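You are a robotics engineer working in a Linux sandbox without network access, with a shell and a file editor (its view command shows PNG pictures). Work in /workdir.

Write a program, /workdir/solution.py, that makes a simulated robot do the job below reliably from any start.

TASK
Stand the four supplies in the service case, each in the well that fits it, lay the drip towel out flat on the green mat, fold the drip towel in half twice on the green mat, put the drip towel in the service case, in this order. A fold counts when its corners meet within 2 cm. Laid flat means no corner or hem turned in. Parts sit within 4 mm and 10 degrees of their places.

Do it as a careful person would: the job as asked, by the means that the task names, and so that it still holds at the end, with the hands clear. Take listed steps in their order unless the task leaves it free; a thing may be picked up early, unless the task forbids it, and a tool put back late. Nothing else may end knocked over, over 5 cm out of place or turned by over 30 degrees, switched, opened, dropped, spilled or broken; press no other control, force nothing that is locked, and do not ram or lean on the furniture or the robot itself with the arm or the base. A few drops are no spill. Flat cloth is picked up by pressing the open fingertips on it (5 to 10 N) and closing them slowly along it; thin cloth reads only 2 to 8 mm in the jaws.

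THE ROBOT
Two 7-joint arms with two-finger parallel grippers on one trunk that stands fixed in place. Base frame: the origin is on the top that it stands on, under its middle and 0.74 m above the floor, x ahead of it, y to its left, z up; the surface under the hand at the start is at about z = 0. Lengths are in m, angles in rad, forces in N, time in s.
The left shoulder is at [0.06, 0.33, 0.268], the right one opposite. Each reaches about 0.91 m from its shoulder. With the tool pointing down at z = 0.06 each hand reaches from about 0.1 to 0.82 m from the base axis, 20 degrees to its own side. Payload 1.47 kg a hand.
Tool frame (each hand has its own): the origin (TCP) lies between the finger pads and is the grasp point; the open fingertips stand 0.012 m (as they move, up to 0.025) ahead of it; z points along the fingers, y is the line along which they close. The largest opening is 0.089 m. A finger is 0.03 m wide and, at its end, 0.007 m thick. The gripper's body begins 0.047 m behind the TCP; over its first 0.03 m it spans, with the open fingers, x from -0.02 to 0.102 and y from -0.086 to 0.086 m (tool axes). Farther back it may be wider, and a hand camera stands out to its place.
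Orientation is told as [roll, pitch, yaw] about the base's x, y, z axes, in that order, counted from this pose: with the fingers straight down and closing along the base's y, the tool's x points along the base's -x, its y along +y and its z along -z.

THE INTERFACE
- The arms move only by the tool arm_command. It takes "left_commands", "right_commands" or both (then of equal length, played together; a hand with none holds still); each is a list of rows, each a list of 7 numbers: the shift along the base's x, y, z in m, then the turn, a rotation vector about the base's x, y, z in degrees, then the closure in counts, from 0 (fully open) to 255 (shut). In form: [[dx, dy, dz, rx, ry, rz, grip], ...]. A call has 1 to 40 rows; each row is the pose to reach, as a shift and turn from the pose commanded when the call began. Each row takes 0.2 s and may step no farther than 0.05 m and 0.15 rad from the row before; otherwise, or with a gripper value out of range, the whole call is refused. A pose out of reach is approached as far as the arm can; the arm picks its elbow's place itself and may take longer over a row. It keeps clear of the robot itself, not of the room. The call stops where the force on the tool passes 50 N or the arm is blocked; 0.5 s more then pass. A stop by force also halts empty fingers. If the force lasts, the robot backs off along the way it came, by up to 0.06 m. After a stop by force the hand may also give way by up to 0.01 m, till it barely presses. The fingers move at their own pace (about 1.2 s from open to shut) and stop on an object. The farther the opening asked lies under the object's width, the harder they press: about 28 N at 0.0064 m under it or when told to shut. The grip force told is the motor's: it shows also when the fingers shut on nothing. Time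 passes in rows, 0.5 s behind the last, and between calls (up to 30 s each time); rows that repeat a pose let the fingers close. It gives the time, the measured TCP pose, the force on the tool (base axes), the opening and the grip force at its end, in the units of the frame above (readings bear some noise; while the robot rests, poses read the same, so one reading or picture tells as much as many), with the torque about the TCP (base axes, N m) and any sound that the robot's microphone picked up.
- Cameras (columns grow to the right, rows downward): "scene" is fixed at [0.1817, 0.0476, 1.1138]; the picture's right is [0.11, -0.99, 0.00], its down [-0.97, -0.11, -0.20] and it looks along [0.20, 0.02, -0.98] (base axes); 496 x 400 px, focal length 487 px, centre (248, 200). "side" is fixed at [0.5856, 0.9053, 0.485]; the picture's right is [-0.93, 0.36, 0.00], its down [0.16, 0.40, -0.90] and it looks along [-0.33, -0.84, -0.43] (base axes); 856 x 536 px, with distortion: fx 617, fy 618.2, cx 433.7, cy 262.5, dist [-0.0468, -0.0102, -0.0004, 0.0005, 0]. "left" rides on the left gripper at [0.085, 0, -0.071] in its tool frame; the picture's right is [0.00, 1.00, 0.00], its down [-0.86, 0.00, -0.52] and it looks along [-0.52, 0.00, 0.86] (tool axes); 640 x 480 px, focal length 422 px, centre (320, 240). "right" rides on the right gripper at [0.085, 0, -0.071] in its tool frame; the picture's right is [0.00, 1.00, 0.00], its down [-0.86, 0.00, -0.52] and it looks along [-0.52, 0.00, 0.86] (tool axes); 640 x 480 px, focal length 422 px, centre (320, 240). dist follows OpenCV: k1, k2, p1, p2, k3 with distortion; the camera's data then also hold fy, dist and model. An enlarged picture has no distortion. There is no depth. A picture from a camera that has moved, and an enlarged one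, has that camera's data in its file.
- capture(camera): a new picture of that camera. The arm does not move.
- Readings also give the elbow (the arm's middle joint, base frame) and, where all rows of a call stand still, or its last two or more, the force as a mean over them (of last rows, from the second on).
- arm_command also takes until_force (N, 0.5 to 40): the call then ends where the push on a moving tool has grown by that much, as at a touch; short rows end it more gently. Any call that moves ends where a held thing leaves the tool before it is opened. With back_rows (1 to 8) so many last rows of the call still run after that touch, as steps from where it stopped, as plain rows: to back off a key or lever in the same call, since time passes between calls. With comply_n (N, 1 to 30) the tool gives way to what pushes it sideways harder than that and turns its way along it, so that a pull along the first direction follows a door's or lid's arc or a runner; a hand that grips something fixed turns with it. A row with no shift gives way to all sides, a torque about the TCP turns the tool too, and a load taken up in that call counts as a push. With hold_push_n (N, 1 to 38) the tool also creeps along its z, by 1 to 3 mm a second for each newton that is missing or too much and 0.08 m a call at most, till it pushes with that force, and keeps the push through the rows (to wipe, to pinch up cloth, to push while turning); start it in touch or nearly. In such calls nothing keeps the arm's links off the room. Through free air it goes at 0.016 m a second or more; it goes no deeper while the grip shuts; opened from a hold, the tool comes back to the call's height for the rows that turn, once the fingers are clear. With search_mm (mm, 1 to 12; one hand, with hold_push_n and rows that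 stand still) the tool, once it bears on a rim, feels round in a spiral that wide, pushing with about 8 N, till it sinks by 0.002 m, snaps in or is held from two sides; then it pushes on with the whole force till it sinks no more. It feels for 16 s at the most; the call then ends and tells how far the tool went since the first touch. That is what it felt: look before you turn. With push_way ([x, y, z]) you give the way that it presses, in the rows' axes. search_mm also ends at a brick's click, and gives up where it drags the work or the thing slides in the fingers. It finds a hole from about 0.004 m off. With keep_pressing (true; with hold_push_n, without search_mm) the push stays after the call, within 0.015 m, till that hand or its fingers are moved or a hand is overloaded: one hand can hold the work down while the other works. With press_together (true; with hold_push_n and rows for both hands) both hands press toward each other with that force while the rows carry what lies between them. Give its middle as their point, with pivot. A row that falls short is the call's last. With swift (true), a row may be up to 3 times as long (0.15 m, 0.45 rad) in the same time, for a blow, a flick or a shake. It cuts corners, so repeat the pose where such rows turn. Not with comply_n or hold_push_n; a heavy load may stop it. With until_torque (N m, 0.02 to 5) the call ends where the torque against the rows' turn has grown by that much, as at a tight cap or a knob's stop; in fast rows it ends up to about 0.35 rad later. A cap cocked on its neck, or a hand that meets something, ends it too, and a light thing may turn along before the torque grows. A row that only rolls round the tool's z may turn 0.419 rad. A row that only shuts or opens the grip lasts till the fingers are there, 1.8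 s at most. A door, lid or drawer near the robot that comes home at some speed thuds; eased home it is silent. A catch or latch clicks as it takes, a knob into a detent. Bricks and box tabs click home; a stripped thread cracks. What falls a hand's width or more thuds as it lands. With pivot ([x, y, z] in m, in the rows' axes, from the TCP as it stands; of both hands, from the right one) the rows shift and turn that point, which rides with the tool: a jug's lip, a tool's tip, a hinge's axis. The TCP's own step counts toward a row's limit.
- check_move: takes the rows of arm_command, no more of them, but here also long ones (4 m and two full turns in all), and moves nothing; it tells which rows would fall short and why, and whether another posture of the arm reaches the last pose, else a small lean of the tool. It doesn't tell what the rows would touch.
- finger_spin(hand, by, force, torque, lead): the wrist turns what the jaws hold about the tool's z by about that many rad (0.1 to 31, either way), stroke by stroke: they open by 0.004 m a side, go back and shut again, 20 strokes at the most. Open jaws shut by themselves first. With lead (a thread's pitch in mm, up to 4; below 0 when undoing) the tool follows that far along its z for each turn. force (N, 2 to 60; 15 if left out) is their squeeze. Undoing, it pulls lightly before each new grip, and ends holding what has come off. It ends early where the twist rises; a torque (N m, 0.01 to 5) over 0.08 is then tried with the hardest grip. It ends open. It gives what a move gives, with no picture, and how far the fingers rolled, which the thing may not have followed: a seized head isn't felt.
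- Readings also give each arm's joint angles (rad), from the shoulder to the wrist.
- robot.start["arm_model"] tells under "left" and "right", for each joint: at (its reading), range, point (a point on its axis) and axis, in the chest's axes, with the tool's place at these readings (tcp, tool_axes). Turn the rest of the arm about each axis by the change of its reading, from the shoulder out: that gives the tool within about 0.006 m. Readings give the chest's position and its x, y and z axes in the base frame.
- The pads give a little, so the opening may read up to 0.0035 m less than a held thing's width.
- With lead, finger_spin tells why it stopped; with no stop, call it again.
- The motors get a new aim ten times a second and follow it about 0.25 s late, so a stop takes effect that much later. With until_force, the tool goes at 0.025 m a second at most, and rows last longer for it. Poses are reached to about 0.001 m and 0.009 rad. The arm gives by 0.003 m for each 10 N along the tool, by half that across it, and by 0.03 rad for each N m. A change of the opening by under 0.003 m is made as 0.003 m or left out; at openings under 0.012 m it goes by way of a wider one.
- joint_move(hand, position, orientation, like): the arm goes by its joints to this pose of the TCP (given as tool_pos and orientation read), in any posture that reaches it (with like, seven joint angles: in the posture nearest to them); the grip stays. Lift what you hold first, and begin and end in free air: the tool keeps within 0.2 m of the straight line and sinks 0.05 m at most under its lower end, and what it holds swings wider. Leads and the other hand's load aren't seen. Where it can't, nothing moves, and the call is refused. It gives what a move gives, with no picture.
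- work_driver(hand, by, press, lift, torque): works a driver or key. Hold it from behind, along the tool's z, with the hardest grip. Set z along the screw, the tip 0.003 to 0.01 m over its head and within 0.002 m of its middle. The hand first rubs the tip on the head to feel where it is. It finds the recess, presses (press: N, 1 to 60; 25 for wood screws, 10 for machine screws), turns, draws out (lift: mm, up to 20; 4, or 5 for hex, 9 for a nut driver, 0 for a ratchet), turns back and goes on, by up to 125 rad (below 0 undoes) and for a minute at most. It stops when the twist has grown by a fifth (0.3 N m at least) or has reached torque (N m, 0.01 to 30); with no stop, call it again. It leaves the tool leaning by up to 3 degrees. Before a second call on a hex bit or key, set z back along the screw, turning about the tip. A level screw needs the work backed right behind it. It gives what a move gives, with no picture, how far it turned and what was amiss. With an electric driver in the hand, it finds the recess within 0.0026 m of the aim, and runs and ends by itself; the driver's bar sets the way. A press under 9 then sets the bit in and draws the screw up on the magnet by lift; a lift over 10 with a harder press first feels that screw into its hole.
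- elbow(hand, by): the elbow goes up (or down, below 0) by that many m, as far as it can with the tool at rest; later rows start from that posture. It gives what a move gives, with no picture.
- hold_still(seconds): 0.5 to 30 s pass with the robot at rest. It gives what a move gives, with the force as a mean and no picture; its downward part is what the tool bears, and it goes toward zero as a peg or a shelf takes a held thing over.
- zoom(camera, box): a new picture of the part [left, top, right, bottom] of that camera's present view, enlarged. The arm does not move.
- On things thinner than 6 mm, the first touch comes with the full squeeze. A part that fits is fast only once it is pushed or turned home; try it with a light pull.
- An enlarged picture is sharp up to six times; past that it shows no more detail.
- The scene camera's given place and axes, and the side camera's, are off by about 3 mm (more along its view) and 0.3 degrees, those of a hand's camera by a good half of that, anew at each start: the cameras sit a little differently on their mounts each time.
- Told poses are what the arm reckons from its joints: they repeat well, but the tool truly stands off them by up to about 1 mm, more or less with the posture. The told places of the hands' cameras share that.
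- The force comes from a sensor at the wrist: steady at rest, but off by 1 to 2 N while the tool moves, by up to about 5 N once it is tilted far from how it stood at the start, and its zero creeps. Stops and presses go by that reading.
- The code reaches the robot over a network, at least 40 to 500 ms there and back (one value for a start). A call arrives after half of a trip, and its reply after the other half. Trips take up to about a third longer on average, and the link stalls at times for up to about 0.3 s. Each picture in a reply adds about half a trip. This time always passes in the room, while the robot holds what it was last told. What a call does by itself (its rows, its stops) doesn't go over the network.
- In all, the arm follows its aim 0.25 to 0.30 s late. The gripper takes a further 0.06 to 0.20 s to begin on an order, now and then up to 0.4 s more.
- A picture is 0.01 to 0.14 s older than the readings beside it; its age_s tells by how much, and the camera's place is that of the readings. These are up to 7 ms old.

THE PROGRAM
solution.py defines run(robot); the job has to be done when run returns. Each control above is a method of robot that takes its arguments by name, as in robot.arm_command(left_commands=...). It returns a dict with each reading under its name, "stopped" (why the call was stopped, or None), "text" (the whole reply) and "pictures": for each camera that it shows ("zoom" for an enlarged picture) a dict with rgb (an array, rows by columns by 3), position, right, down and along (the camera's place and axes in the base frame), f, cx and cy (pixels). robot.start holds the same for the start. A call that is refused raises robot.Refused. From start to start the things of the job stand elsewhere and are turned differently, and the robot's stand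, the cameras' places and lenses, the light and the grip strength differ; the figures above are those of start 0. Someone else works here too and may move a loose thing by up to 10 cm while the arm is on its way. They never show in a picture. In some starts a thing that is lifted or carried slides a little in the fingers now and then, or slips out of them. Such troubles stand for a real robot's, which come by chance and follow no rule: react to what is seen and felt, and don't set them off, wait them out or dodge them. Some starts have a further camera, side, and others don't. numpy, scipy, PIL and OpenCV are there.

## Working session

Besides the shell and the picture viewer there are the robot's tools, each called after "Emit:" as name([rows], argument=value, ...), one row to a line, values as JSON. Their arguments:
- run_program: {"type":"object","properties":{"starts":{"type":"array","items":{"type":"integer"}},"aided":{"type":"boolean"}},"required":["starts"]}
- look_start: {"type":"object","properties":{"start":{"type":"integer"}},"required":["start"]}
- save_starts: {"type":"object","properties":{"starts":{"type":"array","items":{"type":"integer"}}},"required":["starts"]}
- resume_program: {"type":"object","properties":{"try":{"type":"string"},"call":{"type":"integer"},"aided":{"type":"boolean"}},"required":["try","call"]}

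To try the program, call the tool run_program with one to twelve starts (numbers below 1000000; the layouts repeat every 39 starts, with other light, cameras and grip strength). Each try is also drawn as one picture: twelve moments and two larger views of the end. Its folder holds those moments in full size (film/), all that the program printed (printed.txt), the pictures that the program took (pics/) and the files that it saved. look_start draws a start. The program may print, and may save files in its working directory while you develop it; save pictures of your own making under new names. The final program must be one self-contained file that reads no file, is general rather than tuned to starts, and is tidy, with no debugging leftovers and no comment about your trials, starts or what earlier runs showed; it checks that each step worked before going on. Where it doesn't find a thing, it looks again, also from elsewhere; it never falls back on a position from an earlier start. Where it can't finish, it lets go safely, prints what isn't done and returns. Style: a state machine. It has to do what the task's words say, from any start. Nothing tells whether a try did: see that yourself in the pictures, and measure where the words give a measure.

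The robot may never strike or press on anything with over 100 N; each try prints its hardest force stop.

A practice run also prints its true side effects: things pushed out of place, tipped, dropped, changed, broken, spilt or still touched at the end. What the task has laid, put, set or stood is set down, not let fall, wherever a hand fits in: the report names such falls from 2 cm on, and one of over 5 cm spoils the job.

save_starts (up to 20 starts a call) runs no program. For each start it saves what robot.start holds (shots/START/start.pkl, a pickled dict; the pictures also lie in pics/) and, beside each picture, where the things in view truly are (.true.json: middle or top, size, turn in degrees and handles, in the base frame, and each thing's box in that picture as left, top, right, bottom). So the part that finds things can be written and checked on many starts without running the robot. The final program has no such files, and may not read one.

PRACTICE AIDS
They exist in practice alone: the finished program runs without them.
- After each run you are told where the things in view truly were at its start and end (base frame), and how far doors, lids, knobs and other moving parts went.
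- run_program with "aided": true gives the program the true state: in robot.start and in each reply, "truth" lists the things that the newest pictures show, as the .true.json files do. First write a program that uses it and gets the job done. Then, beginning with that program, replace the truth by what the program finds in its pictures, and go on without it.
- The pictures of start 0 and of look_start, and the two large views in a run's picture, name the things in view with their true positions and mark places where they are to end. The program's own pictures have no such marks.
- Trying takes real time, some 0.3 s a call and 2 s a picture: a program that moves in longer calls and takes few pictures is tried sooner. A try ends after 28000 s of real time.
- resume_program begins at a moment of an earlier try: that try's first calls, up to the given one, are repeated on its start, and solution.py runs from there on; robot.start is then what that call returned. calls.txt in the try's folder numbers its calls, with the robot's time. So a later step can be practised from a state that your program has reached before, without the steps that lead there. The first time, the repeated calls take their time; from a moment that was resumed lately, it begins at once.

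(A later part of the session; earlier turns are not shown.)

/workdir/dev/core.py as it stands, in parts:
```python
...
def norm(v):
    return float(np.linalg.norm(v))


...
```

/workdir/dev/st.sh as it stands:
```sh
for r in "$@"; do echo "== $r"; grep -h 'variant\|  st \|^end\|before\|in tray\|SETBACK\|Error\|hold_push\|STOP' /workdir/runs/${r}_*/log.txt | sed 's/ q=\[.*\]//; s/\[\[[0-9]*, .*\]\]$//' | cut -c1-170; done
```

```bash
cd /workdir; cat dev/mont.py | head -30; ls runs/041_start392713/*.png | xargs -n1 basename | tr '\n' ' ' | cut -c1-1500; echo; for s in 392713 777552; do grep -B6 -A0 "not in the fingers" runs/041_start$s/log.txt | cut -c1-400; done;  for s in 401247 463557; do grep -B22 -A0 "both layers" runs/041_start$s/log.txt | cut -c1-230; done
```

```text
import sys, cv2, numpy as np
def mont(ims, cols, out, labels=None, size=None):
    if size is None: size=(max(i.shape[1] for i in ims), max(i.shape[0] for i in ims))
    w,h=size
    rows=(len(ims)+cols-1)//cols
    M=np.zeros((rows*h,cols*w,3),np.uint8)
    for k,i in enumerate(ims):
        s=min(w/i.shape[1],h/i.shape[0])
        if s!=1: i=cv2.resize(i,None,fx=s,fy=s,interpolation=cv2.INTER_AREA if s<1 else cv2.INTER_CUBIC)
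        i=i[:h,:w].copy()
        if labels: cv2.putText(i,str(labels[k]),(4,16),0,0.55,(0,0,255),2)
        r,c=divmod(k,cols)
        M[r*h:r*h+i.shape[0],c*w:c*w+i.shape[1]]=i
    cv2.imwrite(out,M)
if __name__=='__main__':
    out=sys.argv[1]; cols=int(sys.argv[2]); w,h=map(int,sys.argv[3].split('x'))
    fs=sys.argv[4:]
    mont([cv2.imread(f) for f in fs],cols,out,[f.split('/')[-1][:-4] if 'shots' not in f else f.split('/')[1] for f in fs],(w,h))
film.png o01draw.png o02draw.png o03spread.png o04spread.png o05spread.png o06fold.png o07fold2.png o08draw.png o09draw.png o10spread.png o11spread.png o12spread.png o13fold.png o14fold2.png x001_cal_s.png x002_cal_l.png x003_cal_r.png x004_cal_l.png x005_cal_l.png x006_cal_r.png x007_cal_r.png x008_survey_l.png x009_stand_l.png x010_stand_l.png x011_survey_l.png x012_stand_l.png x013_stand_l.png x014_survey_l.png x015_stand_l.png x016_stand_l.png x017_survey_l.png x018_stand_l.png x019_stand_l.png x020_survey_l.png x021_watch_l.png x022_watch_r.png x023_watch_l.png x024_watch_r.png x025_watch_l.png x026_watch_r.png x027_watch_l.png x028_watch_r.png x029_watch_l.png x030_watch_r.png x031_watch_l.png x032_watch_r.png x033_fold_l.png x034_fold_r.png x035_za_sz.png x036_zb_sz.png x037_zc_sz.png x038_fold_l.png x039_fold_r.png x040_watch_l.png x041_watch_r.png x042_watch_l.png x043_watch_r.png x044_watch_l.png x045_watch_r.png x046_watch_l.png x047_watch_r.png x048_watch_l.png x049_watch_r.png x050_fold_l.png x051_fold_r.png x052_fold_l.png x053_fold_r.png 

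  #329 [824.8/1955] joint  dq=0.08 | l [ 0.307 -0.004  0.13 ] [ 0.    0.25 -3.1 ] F=[-0.2  0.4 -0.1] w=0.0888 g=0.0 q=[-1.3  0.1  2.3  2.5 -0.5  0.7  1.5]  
  #330 [828.7/1961] joint  dq=0.01 | r [0.435 0.002 0.131] [ 0.   -0.42 -3.1 ] F=[-0.4 -0.4 -0.3] w=0.0888 g=0.1 q=[0.4 0.5 0.2 1.7 0.1 1.4 0.6]  
  #331 [830.3/1962] arm_c4  | l [ 0.307 -0.003  0.035] [-0.    0.25 -3.1 ] F=[0.2 0.  0.2] w=0.0343 g=0.1 q=[-1.3 -0.2  2.3  2.6 -0.2  0.3  1.2]  
  #332 [837.0/1996] arm_c6 {'hold_push_n': 7.0} | l [ 0.31  -0.004  0.029] [ 0.    0.26 -3.1 ] F=[0.  1.3 6.7] w=0.0012 g=2.1 q=[-1.3 -0.3  2.3  2.6 -0.1  0.3  1.2]  
  #333 [838.1/2001] arm_c2  | l [ 0.306 -0.002  0.071] [-0.    0.26 -3.1 ] F=[ 0.3  0.7 -0.6] w=0.0 g=0.0 q=[-1.2 -0.1  2.1  2.6 -0.4  0.4  1.4]  
pinched ['left']
SETBACK the towel is not in the fingers
  #183 [453.5/960] joint  dq=0.03 | r [ 0.305 -0.004  0.13 ] [ 0.   -0.25  0.01] F=[-0.4 -0.4 -0.6] w=0.0888 g=0.0 q=[ 0.2  0.5  1.1  2.   2.3 -1.   1.8]  
  #184 [456.1/964] joint  dq=0.01 | l [ 0.436 -0.005  0.13 ] [0.   0.41 0.01] F=[-0.7 -0.6 -0.3] w=0.0888 g=0.0 q=[ 2.8 -1.3 -1.6  1.6 -0.9  1.7 -1.8]  
  #185 [457.6/966] arm_c4  | r [ 0.304 -0.004  0.035] [ 0.   -0.24  0.01] F=[-0.6 -0.2 -0.3] w=0.034 g=0.0 q=[ 0.4  0.6  0.9  2.1  2.1 -0.8  2. ]  
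  #186 [460.9/983] arm_c6 {'hold_push_n': 7.0} | r [ 0.307 -0.003  0.029] [ 0.   -0.24  0.01] F=[-0.5 -0.8  8.8] w=0.0 g=22.7 q=[ 0.4  0.6  0.9  2.1  2.1 -0.8  2. ]  
  #187 [461.9/989] arm_c2  | r [ 0.304 -0.006  0.072] [ 0.   -0.25  0.01] F=[-0.9 -0.4 -0.2] w=0.0 g=22.6 q=[ 0.4  0.6  0.9  2.1  2.2 -0.8  1.9]  
pinched ['right']
SETBACK the towel is not in the fingers
  #327 [745.7/1801] joint  dq=0.03 | l [0.302 0.    0.13 ] [-0.01  0.26  3.14] F=[-0.3  0.5 -0.1] w=0.0889 g=0.1 q=[ 1.8 -0.2 -0.8  2.5 -0.6  0.7  1.4]  ['stops so far: 1, the hardest at 50 N']
  #328 [749.7/1805] joint  dq=0.04 | r [0.431 0.002 0.129] [ 0.   -0.43  3.14] F=[-0.2  0.5  0.1] w=0.0889 g=0.1 q=[ 0.9  0.5 -0.3  1.7  0.4  1.4  0.4]  ['stops so far: 1, the hardest at 50 N']
  #329 [751.1/1808] arm_c4  | l [0.303 0.001 0.034] [ 0.    0.26 -3.14] F=[-0.4 -0.2 -0.2] w=0.0338 g=0.1 q=[ 1.8  0.2 -0.8  2.6 -0.3  0.3  1.3]  ['stops so far: 1, the hardest at 50 N']
  #330 [757.7/1840] arm_c6 {'hold_push_n': 7.0} | l [ 0.305 -0.002  0.029] [ 0.02  0.26 -3.14] F=[ 0.2 -0.7  6.4] w=0.0043 g=6.3 q=[ 1.7  0.2 -0.7  2.6 -0.3  0.3  1.3]  ['stops so far: 1, the hardest at 50 N']
  #331 [758.7/1847] arm_c2  | l [0.302 0.003 0.071] [-0.    0.25 -3.14] F=[-0.3  0.2  0. ] w=0.0043 g=6.5 q=[ 1.8  0.  -0.8  2.6 -0.4  0.4  1.4]  ['stops so far: 1, the hardest at 50 N']
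pinched ['left']
  #332 [760.1/1858] arm_c1  | r [0.431 0.002 0.13 ] [-0.   -0.43  3.14] F=[-0.1  0.4  0.1] w=0.0508 g=0.1 q=[ 0.9  0.5 -0.3  1.7  0.4  1.4  0.4]  ['stops so far: 1, the hardest at 50 N']
  #333 [761.5/1868] arm_c4  | r [0.431 0.001 0.038] [ 0.   -0.43  3.14] F=[0.7 0.7 0.3] w=0.0508 g=0.1 q=[ 0.9  0.6 -0.3  1.7  0.4  1.2  0.4]  ['stops so far: 1, the hardest at 50 N']
ridge ['right']
  #334 [763.3/1882] arm_c1  | r [0.43  0.002 0.038] [ 0.   -0.43  3.14] F=[-0.1  0.7  0.2] w=0.0025 g=27.8 q=[ 0.9  0.6 -0.3  1.7  0.4  1.2  0.4]  ['stops so far: 1, the hardest at 50 N']
pinched ['right']
  #335 [764.3/1891] arm_c2  | l [0.304 0.004 0.096] [-0.    0.25 -3.14] F=[ 2.4  0.4 -2. ] w=0.0043 g=6.0 q=[ 1.8 -0.1 -0.8  2.6 -0.5  0.6  1.4]  ['stops so far: 1, the hardest at 50 N']
  #336 [765.8/1900] arm_c1  | r [0.431 0.002 0.038] [ 0.   -0.43 -3.14] F=[-0.3  0.6  0.2] w=0.05 g=0.1 q=[ 0.9  0.6 -0.3  1.7  0.4  1.2  0.4]  ['stops so far: 1, the hardest at 50 N']
  #337 [766.6/1905] arm_c1  | r [0.431 0.001 0.037] [-0.   -0.42  3.14] F=[0.1 0.5 0.1] w=0.05 g=0.0 q=[ 0.9  0.6 -0.3  1.7  0.4  1.2  0.4]  ['stops so far: 1, the hardest at 50 N']
ridge ['right']
  #338 [768.4/1915] arm_c1  | r [0.431 0.001 0.038] [-0.   -0.42  3.14] F=[-0.1  0.5  0.2] w=0.0025 g=27.7 q=[ 0.9  0.6 -0.3  1.7  0.4  1.2  0.4]  ['stops so far: 1, the hardest at 50 N']
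pinched ['right']
  #339 [770.0/1924] arm_c1  | r [0.43  0.001 0.038] [-0.   -0.42 -3.14] F=[0.2 0.6 0. ] w=0.0439 g=0.0 q=[ 0.9  0.6 -0.3  1.7  0.4  1.2  0.3]  ['stops so far: 1, the hardest at 50 N']
  #340 [770.8/1929] arm_c1  | r [0.431 0.002 0.038] [ 0.   -0.43  3.13] F=[0.2 0.3 0.1] w=0.0439 g=0.0 q=[ 0.9  0.6 -0.3  1.7  0.4  1.2  0.4]  ['stops so far: 1, the hardest at 50 N']
ridge ['right']
  #341 [773.2/1945] arm_c4 {'hold_push_n': 4.0} | r [0.427 0.002 0.031] [-0.   -0.43  3.14] F=[0.7 0.5 4. ] w=0.0025 g=27.9 q=[ 0.9  0.6 -0.3  1.7  0.5  1.2  0.4]  ['stops so far: 1, the hardest at 50 N']
pinched ['right']
SETBACK the fingers did not catch both layers cleanly
  #313 [798.3/1782] joint  dq=0.05 | r [0.294 0.    0.13 ] [-0.    0.26 -3.1 ] F=[ 0.3 -0.7  0.6] w=0.0888 g=0.1 q=[-1.1  0.2  2.2  2.5 -0.7  0.7  1.5]  
  #314 [801.1/1786] joint  dq=0.03 | l [0.421 0.007 0.13 ] [-0.   -0.43 -3.09] F=[-0.4 -0.1  0.8] w=0.0888 g=0.1 q=[ 0.9  0.4 -0.4  1.8  0.4  1.4  0.4]  
  #315 [802.8/1788] arm_c4  | r [0.294 0.001 0.034] [ 0.    0.26 -3.1 ] F=[ 0.2 -0.4  0.5] w=0.0344 g=0.1 q=[-1.1 -0.2  2.2  2.6 -0.1  0.3  1.2]  
  #316 [806.3/1802] arm_c6 {'hold_push_n': 7.0} | r [0.297 0.003 0.029] [-0.    0.26 -3.09] F=[-1.  -0.9  8.1] w=0.0036 g=28.0 q=[-1.2 -0.3  2.2  2.6 -0.1  0.2  1.1]  
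  #317 [807.6/1812] arm_c2  | r [ 0.293 -0.002  0.072] [ 0.01  0.26 -3.1 ] F=[ 0.4 -1.7  0.7] w=0.0036 g=28.2 q=[-0.9 -0.   1.9  2.6 -0.5  0.4  1.4]  
pinched ['right']
  #318 [809.5/1832] arm_c1  | l [0.421 0.007 0.13 ] [ 0.   -0.43 -3.1 ] F=[-0.4  0.   1. ] w=0.0496 g=0.1 q=[ 0.9  0.4 -0.4  1.8  0.4  1.4  0.4]  
  #319 [811.2/1851] arm_c4  | l [0.421 0.007 0.038] [ 0.   -0.43 -3.1 ] F=[-0.2  0.   1.2] w=0.0496 g=0.1 q=[ 0.9  0.6 -0.3  1.8  0.5  1.2  0.4]  
ridge ['left']
  #320 [817.1/1919] arm_c1  | l [0.421 0.007 0.038] [ 0.   -0.43 -3.1 ] F=[-0.5  0.2  1.1] w=0.002 g=4.2 q=[ 0.9  0.6 -0.3  1.8  0.5  1.2  0.4]  
pinched ['left']
  #321 [818.4/1934] arm_c2  | r [ 0.293 -0.002  0.097] [ 0.01  0.26 -3.1 ] F=[ 1.2 -1.2 -0.1] w=0.0036 g=28.1 q=[-0.9  0.2  1.9  2.6 -0.7  0.6  1.5]  
  #322 [820.3/1955] arm_c1  | l [0.421 0.007 0.038] [ 0.   -0.43 -3.1 ] F=[-0.4  0.1  1. ] w=0.0501 g=0.0 q=[ 0.9  0.6 -0.3  1.8  0.5  1.2  0.4]  
  #323 [821.4/1966] arm_c1  | l [0.421 0.006 0.038] [ 0.   -0.43 -3.1 ] F=[-0.6  0.1  1. ] w=0.0501 g=0.0 q=[ 0.9  0.6 -0.3  1.8  0.5  1.2  0.4]  
ridge ['left']
  #324 [823.3/1988] arm_c1  | l [0.421 0.006 0.038] [-0.   -0.43 -3.1 ] F=[-0.3 -0.1  0.9] w=0.002 g=28.1 q=[ 0.9  0.6 -0.3  1.8  0.5  1.2  0.4]  
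pinched ['left']
  #325 [825.2/2011] arm_c1  | l [0.421 0.006 0.037] [-0.   -0.43 -3.1 ] F=[-0.5 -0.1  1. ] w=0.0437 g=0.0 q=[ 0.9  0.6 -0.3  1.8  0.5  1.2  0.4]  
  #326 [826.2/2025] arm_c1  | l [0.421 0.007 0.037] [ 0.   -0.43 -3.1 ] F=[-0.5 -0.1  0.9] w=0.0437 g=0.0 q=[ 0.9  0.6 -0.3  1.8  0.5  1.2  0.4]  
ridge ['left']
  #327 [829.5/2059] arm_c4 {'hold_push_n': 4.0} | l [0.418 0.007 0.031] [ 0.   -0.43 -3.1 ] F=[0.1 0.  3.4] w=0.002 g=27.2 q=[ 0.9  0.6 -0.3  1.8  0.5  1.2  0.4]  
pinched ['left']
SETBACK the fingers did not catch both layers cleanly
```

```bash
cd /workdir; R=runs/041_start; python3 dev/mont.py dev/m0.png 4 480x360 ${R}392713/o14fold2.png ${R}777552/o07fold2.png ${R}401247/o15fold2.png ${R}463557/o15fold2.png ${R}392713/x052_fold_l.png ${R}392713/x053_fold_r.png ${R}392713/o07fold2.png ${R}333845/o05fold2.png; grep -h "^middle" ${R}392713/log.txt ${R}777552/log.txt ${R}401247/log.txt ${R}463557/log.txt | tr '\n' ';'
```

```text
middle 0.3154 -0.92;middle 0.316 0.18;middle 0.3135 -0.1;middle 0.3185 0.15;middle 0.3088 -0.22;middle 0.3114 -0.85;middle 0.3139 -0.25;middle 0.3203 0.13;middle 0.3164 -0.98;middle 0.3135 -0.69;middle 0.3134 -0.83;middle 0.321 -0.73;middle 0.3011 -0.63;middle 0.3185 -0.07;middle 0.3055 -0.2;middle 0.3114 -0.69;middle 0.3121 0.27;middle 0.318 0.01;middle 0.3125 -0.84;middle 0.308 -0.73;middle 0.3105 -0.93;middle 0.3151 -0.88;middle 0.3125 -0.42;middle 0.3134 -0.99;middle 0.3112 0.77;middle 0.3165 0.94;middle 0.3135 -0.95;middle 0.3109 -0.99;middle 0.3107 -0.98;middle 0.3179 -0.12;middle 0.1587 0.8;middle 0.1581 0.97;middle 0.1574 -0.98;middle 0.3158 -0.97;middle 0.3076 0.29;middle 0.3121 -0.88;middle 0.3179 0.39;middle 0.1564 0.56;middle 0.1589 0.48;middle 0.3107 0.8;middle 0.3121 -0.67;middle 0.3139 0.98;middle 0.32 0.07;[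 WARN:0@0.022] global loadsave.cpp:275 findDecoder imread_('runs/041_start401247/o15fold2.png'): can't open/read file: check file path/integrity
[ WARN:0@0.022] global loadsave.cpp:275 findDecoder imread_('runs/041_start463557/o15fold2.png'): can't open/read file: check file path/integrity
Traceback (most recent call last):
  File "/workdir/dev/mont.py", line 18, in <module>
    mont([cv2.imread(f) for f in fs],cols,out,[f.split('/')[-1][:-4] if 'shots' not in f else f.split('/')[1] for f in fs],(w,h))
    ~~~~^^^^^^^^^^^^^^^^^^^^^^^^^^^^^^^^^^^^^^^^^^^^^^^^^^^^^^^^^^^^^^^^^^^^^^^^^^^^^^^^^^^^^^^^^^^^^^^^^^^^^^^^^^^^^^^^^^^^^^^^^
  File "/workdir/dev/mont.py", line 8, in mont
    s=min(w/i.shape[1],h/i.shape[0])
            ^^^^^^^
AttributeError: 'NoneType' object has no attribute 'shape'
```

View /workdir/dev/m0.png

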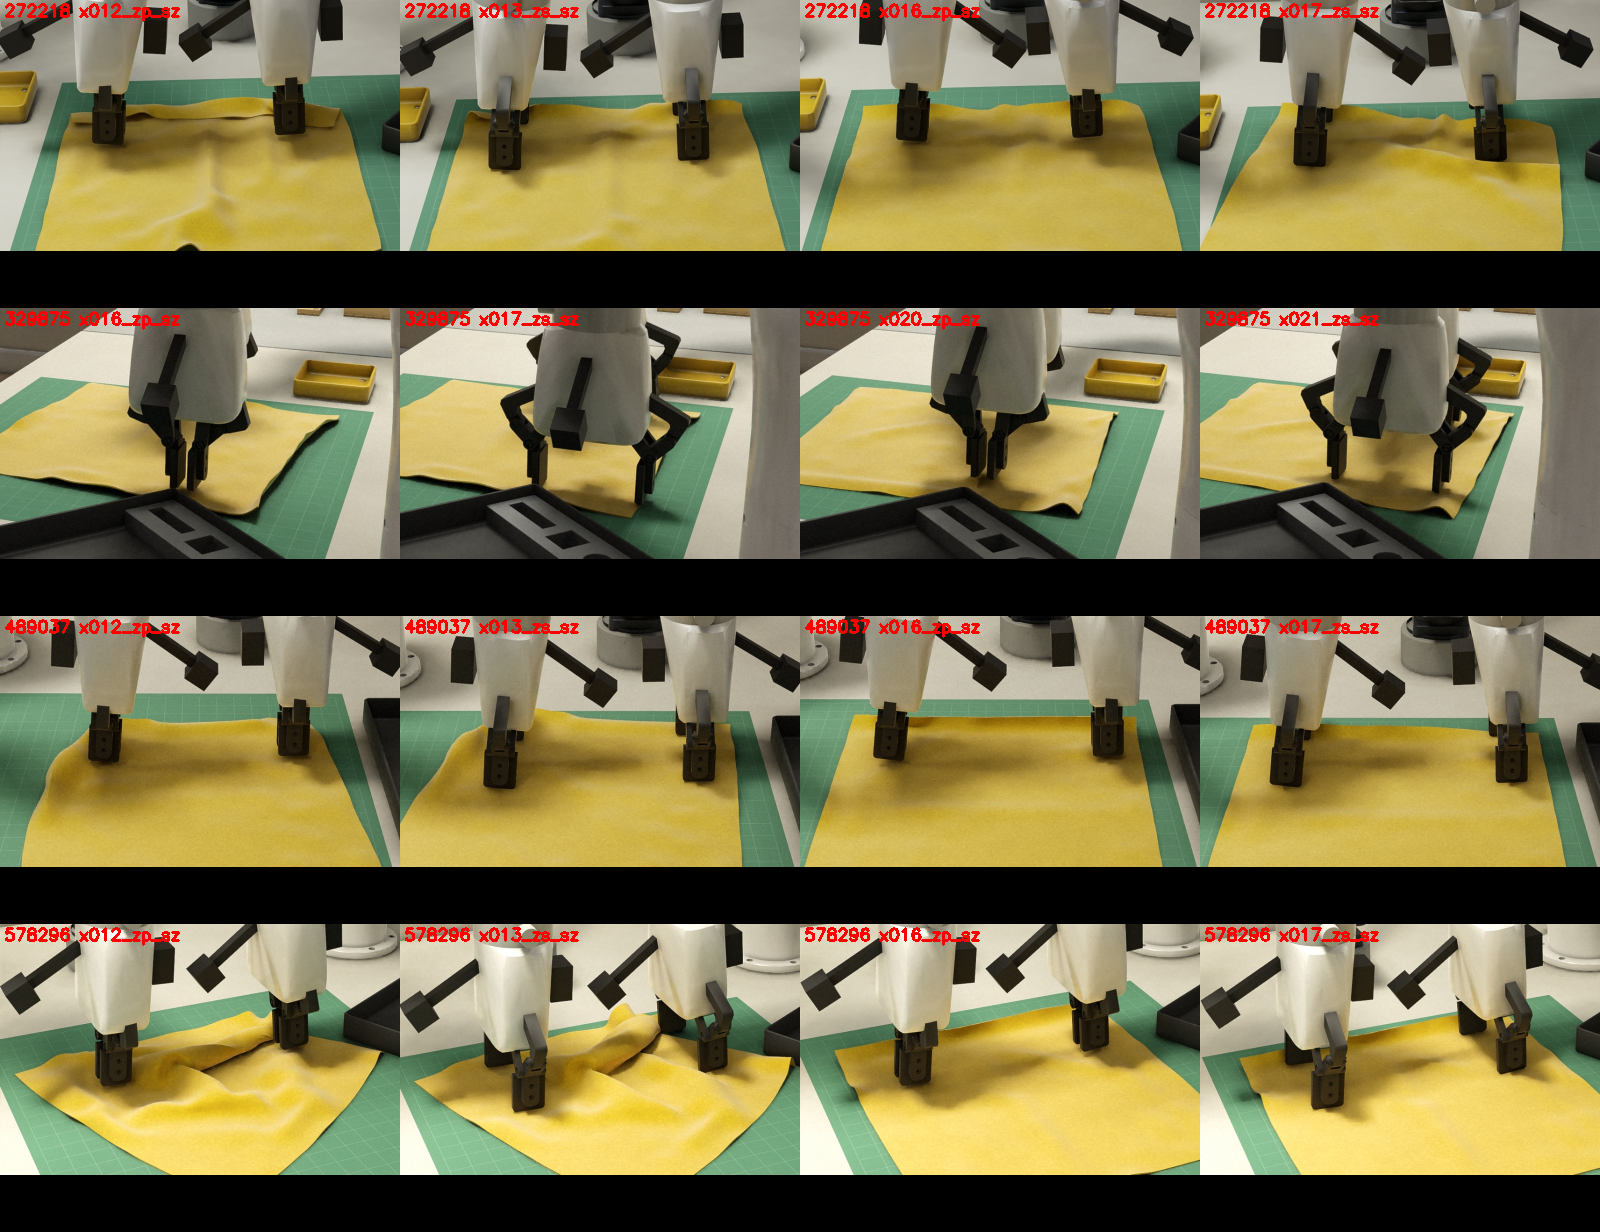

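```bash
cd /workdir; R=runs/041_start; python3 dev/mont.py dev/m0.png 4 400x300 ${R}392713/o14fold2.png ${R}777552/o06fold2.png ${R}401247/o14fold2.png ${R}463557/o14fold2.png ${R}392713/x050_fold_l.png ${R}392713/x052_fold_l.png ${R}392713/o07fold2.png ${R}333845/o05fold2.png
```

```text
(no output)
```

View /workdir/dev/m0.png

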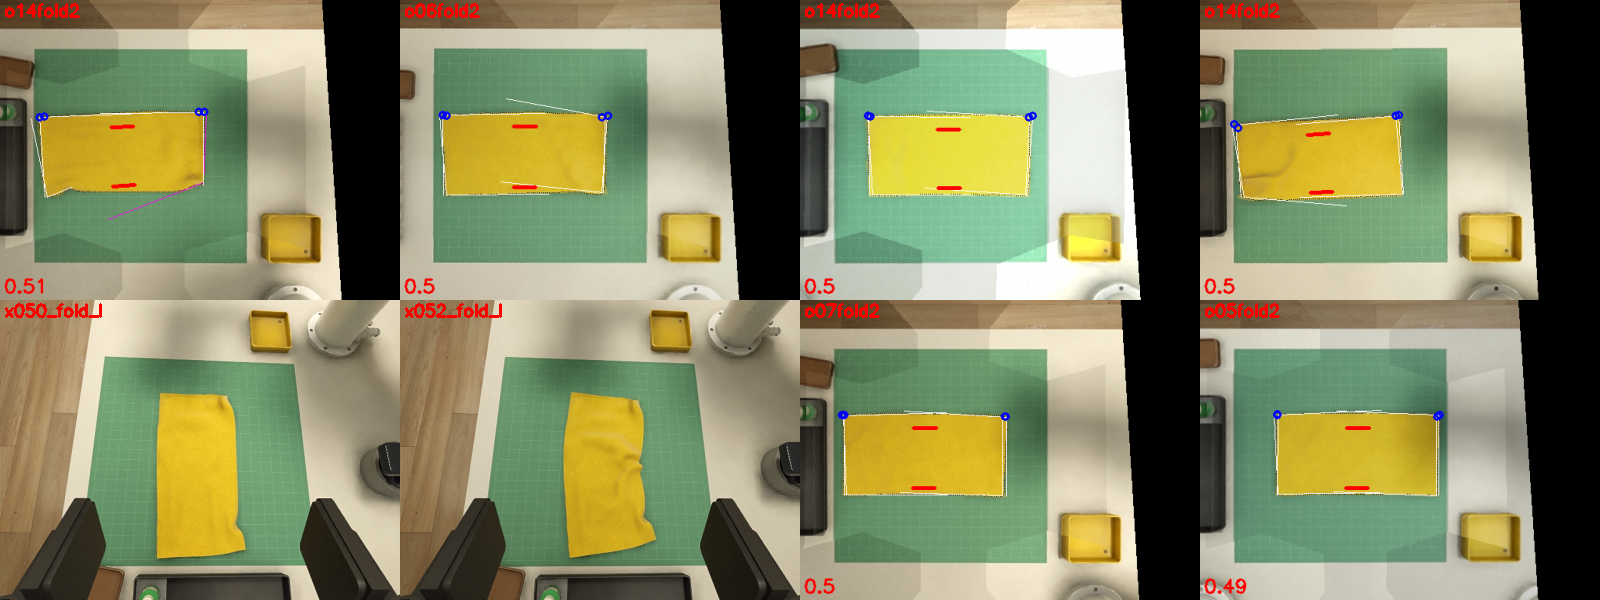

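```bash
cd /workdir; cat > dev/f1.py <<'E'
import sys,glob,re,json,numpy as np
for RUN in sys.argv[1].split(','):
  for d in sorted(glob.glob(f'/workdir/runs/{RUN}_start*/')):
    L=open(d+'log.txt').read().split('\n'); prev=None
    for i,l in enumerate(L):
        if l.startswith('towel ') and '[[' in l: prev=np.array(json.loads(l[l.index('[['):]),float); lo=l.split()[1]; pz=l.split(' z ')[1].split(' d ')[0]
        if l.startswith('act fold '):
            P=np.array(json.loads(l[9:]))*1000; out=[]
            for p in P:
                k=min(range(4),key=lambda k:np.hypot(*((prev[k]+prev[(k+1)%4])/2-p))); a,b=prev[k],prev[(k+1)%4]
                if a[0]>b[0]: a,b=b,a
                u=(b-a)/np.hypot(*(b-a)); out.append('%+.1f(%.0f)'%((p-(a+b)/2)@u,np.hypot(*(b-a))))
            rest=L[i:]; j=[k for k,x in enumerate(rest) if x.startswith('towel ')]
            if not j: continue
            rest=rest[:j[0]+4]
            w=[re.findall(r' w=([\d.]+)',x) for x in rest if 'hold_push' in x]
            F=[re.findall(r'F=\[([^\]]*)\]',x) for x in rest if 'arm_c' in x]
            F=[max(np.linalg.norm(np.fromstring(f,sep=' ')) for f in ff) for ff in F]
            uv=[x for x in rest if x.startswith('uv')]
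            if not uv: continue
            U=np.array(json.loads(uv[0][3:])); pairs=[(i,j) for i in range(4) for j in range(i) if np.hypot(*(U[i]-U[j]))<60]
            ang=np.degrees(np.arctan2(*(P[0]-P[1])[::-1]))
            print(RUN,d.split('start')[-1][:-1],lo,pz,out,'ang%.0f'%ang,w,np.round(F).astype(int).tolist(),[np.abs(U[i]-U[j]).tolist() for i,j in pairs])
E
python3 dev/f1.py 041,038 | sed "s/'//g; s/0\.00//g"
```

```text
041 251166 0.99 [7, 1, 1, 13] [-1.2(313), +0.9(312)] ang91 [[28, 28]] [1, 7, 1, 1, 1, 1, 1, 2] [[2, 4], [3, 2]]
041 333845 0.98 [4, 3, 9, 1] [+0.8(315), -1.6(314)] ang89 [[29, 29]] [0, 7, 1, 0, 1, 0, 0, 0] [[3, 4], [1, 1]]
041 392713 1.0 [1, 1, 1, 6] [-0.8(315), -0.7(314)] ang91 [[31, 29]] [1, 8, 0, 1, 1, 1, 1, 1] [[0, 5], [0, 2]]
041 392713 0.97 [4, 1, 1, 3] [-0.4(309), -1.7(311)] ang85 [[36, 24]] [0, 7, 2, 1, 1, 1, 1, 1] [[1, 10], [0, 9]]
041 401247 0.97 [1, 8, 1, 1] [-0.6(314), -3.7(311)] ang82 [[29, 29]] [1, 8, 1, 1, 1, 1, 1, 1] [[3, 5], [1, 3]]
041 401247 1.0 [1, 10, 1, 15] [-4.3(309), +1.3(311)] ang88 [[32, 29]] [1, 7, 1, 1, 1, 1, 1, 1] [[3, 7], [1, 5]]
041 401247 0.99 [8, 5, 1, 1] [-1.9(312), -3.0(316)] ang91 [[25, 29]] [1, 8, 1, 1, 1, 1, 1, 1] [[2, 5], [2, 10]]
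041 463557 0.98 [4, 1, 1, 2] [+0.9(314), -0.0(311)] ang95 [[28, 31]] [1, 9, 1, 2, 1, 1, 1, 2] [[1, 1], [2, 4]]
041 463557 0.97 [1, 1, 1, 1] [+2.7(314), -0.8(314)] ang89 [[39, 28]] [1, 7, 1, 2, 1, 1, 1, 1] [[8, 6], [2, 6]]
041 525917 0.99 [5, 1, 5, 6] [+0.6(312), -1.9(313)] ang84 [[29, 29]] [1, 7, 1, 2, 1, 1, 1, 1] [[0, 3], [2, 3]]
041 529139 0.99 [10, 1, 1, 10] [+1.0(312), -0.9(313)] ang90 [[33, 33]] [0, 7, 1, 3, 1, 1, 1, 1] [[0, 4], [2, 4]]
041 531812 0.99 [8, 1, 11, 1] [+0.6(313), -0.8(309)] ang86 [[24, 24]] [1, 9, 1, 1, 1, 1, 1, 3] [[3, 6], [2, 4]]
041 531812 0.99 [1, 5, 2, 6] [-1.5(313), +0.4(309)] ang87 [[32, 32]] [1, 9, 1, 1, 1, 1, 1, 3] [[3, 3], [2, 3]]
041 745776 0.98 [1, 13, 7, 2] [-0.9(310), -0.5(313)] ang87 [[29, 29]] [0, 7, 1, 1, 1, 1, 0, 1] [[0, 6], [3, 1]]
041 777552 1.0 [12, 1, 1, 10] [-1.4(314), +1.7(304)] ang90 [[26, 26]] [1, 7, 3, 1, 1, 1, 1, 1] [[2, 12], [2, 8]]
041 777552 0.96 [12, 1, 4, 18] [-3.7(299), -0.7(308)] ang81 [[26, 23]] [2, 7, 2, 2, 1, 2, 2, 2] [[0, 7], [1, 10]]
041 920957 0.96 [13, 8, 1, 1] [-0.9(315), +2.3(313)] ang91 [[27, 23]] [1, 8, 1, 1, 1, 0, 1, 1] [[1, 1], [3, 2]]
041 973978 0.98 [8, 1, 6, 1] [+0.6(313), +1.8(313)] ang91 [[27, 27]] [0, 7, 1, 1, 0, 0, 1, 1] [[1, 4], [0, 3]]
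041 973978 0.97 [1, 1, 9, 18] [-2.1(310), +3.5(313)] ang89 [[27, 31]] [1, 8, 1, 2, 0, 1, 1, 1] [[4, 17], [0, 8]]
038 123852 0.97 [1, 1, 1, 1] [-1.5(310), +0.4(314)] ang90 [[29, 32]] [1, 8, 1, 1, 1, 1, 1, 2] [[3, 2], [0, 1]]
038 154567 1.0 [1, 9, 1, 3] [+1.0(313), -1.4(314)] ang83 [[27, 27]] [1, 8, 1, 1, 1, 1, 1, 1] [[3, 0], [2, 2]]
038 272218 0.97 [9, 3, 3, 1] [-4.7(306), -0.7(315)] ang91 [[28, 31]] [1, 7, 1, 1, 1, 1, 1, 1] [[3, 1], [0, 3]]
038 489037 0.97 [10, 1, 1, 1] [+2.1(314), +1.5(310)] ang90 [[28, 28]] [0, 7, 0, 1, 0, 0, 1, 0] [[1, 4], [2, 1]]
038 607411 0.99 [1, 1, 1, 1] [-2.5(314), -0.6(313)] ang90 [[28, 28]] [0, 7, 0, 1, 0, 0, 0, 1] [[2, 3], [3, 3]]
038 637059 0.97 [7, 12, 1, 1] [+2.0(311), +5.5(309)] ang90 [[28, 32]] [1, 8, 1, 1, 1, 1, 1, 1] [[7, 9], [0, 5]]
038 731309 0.99 [11, 1, 1, 7] [-0.2(314), +1.1(310)] ang93 [[29, 24]] [1, 9, 1, 1, 1, 1, 1, 1] [[2, 5], [1, 6]]
038 84551 0.98 [1, 1, 1, 1] [+4.7(314), +2.4(312)] ang90 [[2, 2]] [1, 9, 1, 1, 1, 1, 1, 1, 1] [[30, 19], [0, 18]]
038 84551 0.97 [1, 1, 10, 16] [-1.2(307), -1.0(311)] ang96 [[26, 33]] [1, 8, 1, 1, 1, 1, 1, 1] [[3, 5], [1, 2]]
```

```bash
cd /workdir; for s in 251166 401247 463557 531812 920957 333845; do echo == $s; awk '/^act stow/{p=1} /^STATE/{p=0} p' runs/041_start$s/log.txt | grep -v "joint\|enter\|hold_" | sed 's/ q=\[[^]]*\]//; s/\[.stops so far.*//' | cut -c1-220;  grep -h "6.0}" runs/041_start$s/log.txt | sed 's/ q=\[[^]]*\]//' | cut -c1-200; done
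```

```text
== 251166
act stow [[0.404, 0.014]]
  #199 [480.1/1102] arm_c4  | l [0.387 0.016 0.031] [-0.1   0.    1.52] F=[ 0.2  0.7 -0.4] w=0.0352 g=0.2  
pinched ['left']
  #201 [485.4/1128] arm_c2  | l [0.401 0.016 0.07 ] [ 0.01 -0.01  1.51] F=[ 0.2  0.4 -0.4] w=0.0028 g=27.8  
SETBACK the fingers did not catch all layers cleanly
  #202 [486.7/1134] arm_c1  | l [0.401 0.016 0.07 ] [ 0.01 -0.01  1.51] F=[ 0.1  0.4 -0.3] w=0.0248 g=0.1  
  #203 [488.4/1136] arm_c5  | l [0.401 0.017 0.17 ] [ 0.01 -0.01  1.51] F=[ 0.2  0.6 -0.6] w=0.0248 g=0.0  
  #200 [483.7/1118] arm_c14 {'hold_push_n': 6.0} | l [0.406 0.013 0.032] [-0.11  0.01  1.52] F=[0.9 0.6 9.2] w=0.0053 g=19.0  
== 401247
act stow [[0.401, 0.015]]
  #414 [943.3/2480] arm_c4  | l [0.383 0.015 0.03 ] [ 0.09  0.   -1.61] F=[-0.8  0.6  0.1] w=0.0353 g=0.0  
pinched ['left']
  #416 [948.3/2496] arm_c2  | l [0.401 0.016 0.071] [-0.01  0.   -1.6 ] F=[-0.8  0.5 -0.5] w=0.0025 g=27.4  
SETBACK the fingers did not catch all layers cleanly
  #417 [949.5/2500] arm_c1  | l [0.401 0.016 0.071] [-0.01  0.   -1.6 ] F=[-0.9  0.8 -0.4] w=0.0252 g=0.0  
  #418 [951.1/2502] arm_c5  | l [0.401 0.016 0.17 ] [-0.01  0.   -1.6 ] F=[-0.7  0.1 -0.8] w=0.0252 g=0.0  
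act stow [[0.386, 0.015]]
  #430 [974.3/2528] arm_c4  | l [0.371 0.016 0.031] [ 0.1   0.   -1.62] F=[-0.9  0.3 -0.3] w=0.0299 g=0.0  
pinched ['left']
  #432 [979.2/2546] arm_c2  | l [0.386 0.017 0.071] [-0.01  0.   -1.62] F=[-0.8  0.  -0.7] w=0.0025 g=27.9  
SETBACK the fingers did not catch all layers cleanly
  #433 [980.5/2551] arm_c1  | l [0.386 0.017 0.071] [-0.01  0.   -1.62] F=[-0.7 -0.1 -0.4] w=0.0252 g=0.2  
  #434 [982.9/2552] arm_c5  | l [0.385 0.017 0.169] [-0.01  0.   -1.62] F=[-0.6  0.3 -0.8] w=0.0252 g=0.1  
act stow [[0.378, 0.017]]
  #446 [1006.8/2577] arm_c4  | l [0.359 0.018 0.031] [ 0.1  -0.   -1.64] F=[-0.7  0.6 -0.9] w=0.0392 g=0.0  
pinched ['left']
  #448 [1011.8/2598] arm_c2  | l [0.378 0.018 0.071] [ 0.   -0.   -1.64] F=[-1.1  0.5 -0.8] w=0.004 g=28.1  
  #449 [1017.0/2638] arm_c23  | l [0.327 0.407 0.041] [-0.    0.   -3.14] F=[-0.5 -0.3  1.6] w=0.004 g=27.5  
letgo [0.004]
  #450 [1018.2/2646] arm_c1  | l [0.327 0.407 0.041] [-0.    0.   -3.14] F=[-0.7  0.4 -0.7] w=0.0299 g=0.0  
  #451 [1019.9/2653] arm_c5  | l [0.328 0.407 0.13 ] [0.   0.   3.14] F=[-0.8  0.5 -0.8] w=0.0299 g=0.0  
  #415 [946.7/2490] arm_c14 {'hold_push_n': 6.0} | l [0.401 0.014 0.031] [ 0.11  0.   -1.61] F=[-2.1  0.8  7. ] w=0.0061 g=11.2  ['stops so far: 1, the hardest at 50 N']
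  #431 [977.7/2541] arm_c14 {'hold_push_n': 6.0} | l [0.386 0.014 0.031] [ 0.11 -0.   -1.62] F=[-2.8 -0.1  9.4] w=0.0058 g=17.6  ['stops so far: 1, the hardest at 50 N']
  #447 [1010.2/2588] arm_c14 {'hold_push_n': 6.0} | l [0.379 0.016 0.03 ] [ 0.1  -0.   -1.64] F=[-2.3  0.9  6.8] w=0.0068 g=17.8  ['stops so far: 1, the hardest at 50 N']
== 463557
act stow [[0.408, -0.035]]
  #224 [540.4/1237] arm_c4  | l [ 0.391 -0.034  0.031] [-0.1   0.    1.56] F=[-0.2  0.   0.5] w=0.0353 g=0.1  
pinched ['left']
  #226 [546.0/1273] arm_c2  | l [ 0.405 -0.034  0.071] [ 0.01 -0.    1.55] F=[-0.2  0.3  0. ] w=0.0025 g=27.7  
SETBACK the fingers did not catch all layers cleanly
  #227 [547.5/1279] arm_c1  | l [ 0.406 -0.034  0.071] [ 0.01 -0.    1.55] F=[-0.1  0.2  0. ] w=0.0244 g=0.0  
  #228 [549.4/1280] arm_c5  | l [ 0.405 -0.033  0.17 ] [ 0.   -0.    1.55] F=[-0.1  0.3 -0.1] w=0.0244 g=0.1  
act stow [[0.388, -0.038]]
  #240 [575.1/1314] arm_c4  | l [ 0.373 -0.038  0.031] [-0.1   0.    1.57] F=[-0.1  0.1  0.3] w=0.0297 g=0.1  
pinched ['left']
SETBACK the fingers did not catch all layers cleanly
  #242 [580.7/1341] arm_c1  | l [ 0.389 -0.038  0.029] [-0.11  0.    1.57] F=[-0.3  0.1  0.6] w=0.0249 g=0.2  
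  #243 [583.2/1347] arm_c8  | l [ 0.388 -0.037  0.167] [-0.11  0.    1.57] F=[-0.1  0.1  0.1] w=0.0249 g=0.1  
  #225 [544.6/1262] arm_c14 {'hold_push_n': 6.0} | l [ 0.411 -0.035  0.031] [-0.11  0.    1.57] F=[0.2 1.  6.7] w=0.0036 g=27.6  
  #241 [578.8/1333] arm_c14 {'hold_push_n': 6.0} | l [ 0.389 -0.038  0.029] [-0.11  0.    1.57] F=[-1.  -0.1  4.7] w=0.0008 g=0.0  
== 531812
act stow [[0.411, 0.018]]
  #241 [549.8/1283] arm_c4  | l [0.393 0.019 0.031] [-0.1   0.    1.57] F=[-0.9  0.6  0.4] w=0.0352 g=0.0  
pinched ['left']
  #243 [554.6/1306] arm_c2  | l [0.411 0.019 0.073] [-0.   -0.    1.57] F=[-0.5  0.6  0.3] w=0.0045 g=4.0  
  #244 [560.1/1341] arm_c24  | l [0.337 0.407 0.04 ] [-0.06  0.24  0.02] F=[-1.   0.5  2.2] w=0.0045 g=4.1  
letgo [0.0045]
  #245 [561.5/1348] arm_c1  | l [0.337 0.407 0.04 ] [-0.06  0.24  0.02] F=[-1.   1.1  0.8] w=0.0296 g=0.0  
  #246 [563.2/1352] arm_c5  | l [0.345 0.41  0.13 ] [-0.07  0.23  0.01] F=[-1.2  1.1  0.5] w=0.0296 g=0.0  
  #242 [553.4/1298] arm_c14 {'hold_push_n': 6.0} | l [0.412 0.018 0.03 ] [-0.1   0.    1.57] F=[-1.5  0.6  5.3] w=0.0061 g=7.7  
== 920957
act stow [[0.401, 0.011]]
  #234 [522.6/1313] arm_c4  | l [0.383 0.013 0.031] [-0.1  -0.01  1.47] F=[ 0.   0.2 -1. ] w=0.0357 g=0.1  
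pinched ['left']
  #236 [527.4/1338] arm_c2  | l [0.401 0.013 0.072] [ 0.   -0.01  1.47] F=[ 0.  -0.3 -0.7] w=0.0042 g=28.2  
  #237 [532.8/1379] arm_c24  | l [0.334 0.409 0.04 ] [-0.04  0.12  0.01] F=[-0.3 -0.9  0.7] w=0.0042 g=28.1  
letgo [0.0042]
  #238 [534.0/1385] arm_c1  | l [0.334 0.408 0.04 ] [-0.04  0.12  0.01] F=[-0.1 -0.1 -0.4] w=0.03 g=0.1  
  #239 [535.5/1390] arm_c5  | l [0.339 0.411 0.13 ] [-0.03  0.12  0.  ] F=[ 0.1  0.1 -0.4] w=0.03 g=0.0  
  #235 [525.9/1326] arm_c14 {'hold_push_n': 6.0} | l [0.402 0.01  0.028] [-0.1   0.    1.48] F=[-2.3  0.   7.1] w=0.0068 g=17.7  
== 333845
act stow [[0.403, 0.002]]
  #210 [480.1/1076] arm_c4  | l [0.385 0.004 0.031] [ 0.09  0.   -1.68] F=[-0.1  0.2  0.1] w=0.0356 g=0.1  
pinched ['left']
  #212 [484.7/1108] arm_c2  | l [0.403 0.003 0.073] [-0.01  0.01 -1.67] F=[0.1 0.  0. ] w=0.0044 g=27.9  
  #213 [490.6/1172] arm_c26  | l [0.335 0.462 0.04 ] [-0.    0.    3.14] F=[-0.1  0.1  1. ] w=0.0044 g=27.8  
letgo [0.0044]
  #214 [491.9/1180] arm_c1  | l [0.335 0.462 0.04 ] [-0.    0.    3.14] F=[ 0.1 -0.5  0.2] w=0.0299 g=0.0  
  #215 [493.6/1183] arm_c5  | l [0.335 0.462 0.131] [0.   0.   3.14] F=[-0.4  0.4  0.1] w=0.0304 g=0.1  
  #211 [483.6/1097] arm_c14 {'hold_push_n': 6.0} | l [0.402 0.001 0.028] [ 0.1  -0.01 -1.68] F=[-1.3  0.2  5. ] w=0.0044 g=27.8  
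```

```bash
cd /workdir; grep -h "^in tray\|^stowed\|^lies in\|^fills" runs/041_start531812/log.txt | sed -n '4,12p' | cut -c1-200; for d in runs/041*/ runs/038*/; do grep -h "^in tray" $d/log.txt | head -1| sed "s|^|$(basename $d) |" | cut -c1-200; done; F=""; for d in runs/041_start531812 runs/038_start607411 runs/041_start745776 runs/041_start920957 runs/041_start529139 runs/041_start401247; do F="$F $(ls $d/x*confirm_l.png | sed -n 2p)"; done; python3 dev/mont.py dev/m0.png 3 533x400 $F
```

```text
fills [0.006 0.005] [0.006 0.009 0.006 0.01 ] 0.010312342496359858
stowed 0.28 top 0.027 z [8, 5, 15, 14] d [11, 25, 35, 1, 34, 12] [[397, 257], [397, 268], [416, 285], [396, 256]]
in tray [[-81, -66], [-70, -66], [-53, -85], [-82, -65]] [[86, -69], [88, 78], [-66, 90], [-82, -65]]
lies in True -0.007566763411965771 [0.178 0.175] 0.28413985191820973
fills [0.018 0.015] [0.023 0.01  0.009 0.019] 0.018680704419305583
fills [0.003 0.005] [0.003 0.003 0.008 0.009] 0.008047269960815062
fills [0.001 0.003] [0.007 0.018 0.005 0.007] 0.012392076599981955
041_start333845 in tray [[-64, 74], [-69, 68], [-70, 75], [-69, 74]] [[-67, -82], [89, -79], [89, 75], [-70, 75]]
041_start401247 in tray [[-71, 76], [-69, 74], [-60, 80], [-64, 75]] [[-61, -79], [94, -74], [86, 82], [-71, 76]]
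041_start525917 in tray [[-71, 71], [-77, 64], [-80, 64], [-77, 65]] [[89, -76], [76, 80], [-80, 64], [-65, -91]]
041_start529139 in tray [[-56, 100], [-55, 96], [-46, 100], [-50, 100]] [[-74, -58], [81, -74], [96, 77], [-56, 100]]
041_start531812 in tray [[-81, -66], [-70, -66], [-53, -85], [-82, -65]] [[86, -69], [88, 78], [-66, 90], [-82, -65]]
041_start745776 in tray [[-60, 82], [-61, 76], [-69, 75], [-68, 78]] [[-69, -80], [89, -76], [85, 80], [-68, 78]]
041_start920957 in tray [[-61, 88], [-66, 86], [-66, 85], [-60, 83]] [[78, -80], [95, 71], [-66, 86], [-73, -72]]
038_start123852 in tray [[74, -77], [76, -76], [75, -77], [70, -75]] [[-69, 58], [-80, -79], [75, -77], [71, 76]]
038_start272218 in tray [[-54, 97], [-60, 95], [-56, 99], [-50, 95]] [[-83, -59], [66, -82], [96, 72], [-56, 99]]
038_start607411 in tray [[-69, 79], [-59, 76], [-9, 80], [-73, 77]] [[-69, -78], [80, -78], [84, 76], [-73, 77]]
038_start637059 in tray [[-62, 95], [-54, 93], [-61, 95], [-62, 95]] [[-80, -60], [72, -76], [90, 78], [-62, 95]]
038_start731309 in tray [[-76, -73], [-72, -71], [-64, -81], [-73, -75]] [[-76, -73], [84, -73], [86, 78], [-71, 83]]
038_start84551 in tray [[64, 83], [68, 79], [71, 77], [71, 81]] [[71, 81], [-84, 77], [-84, -78], [74, -78]]
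```

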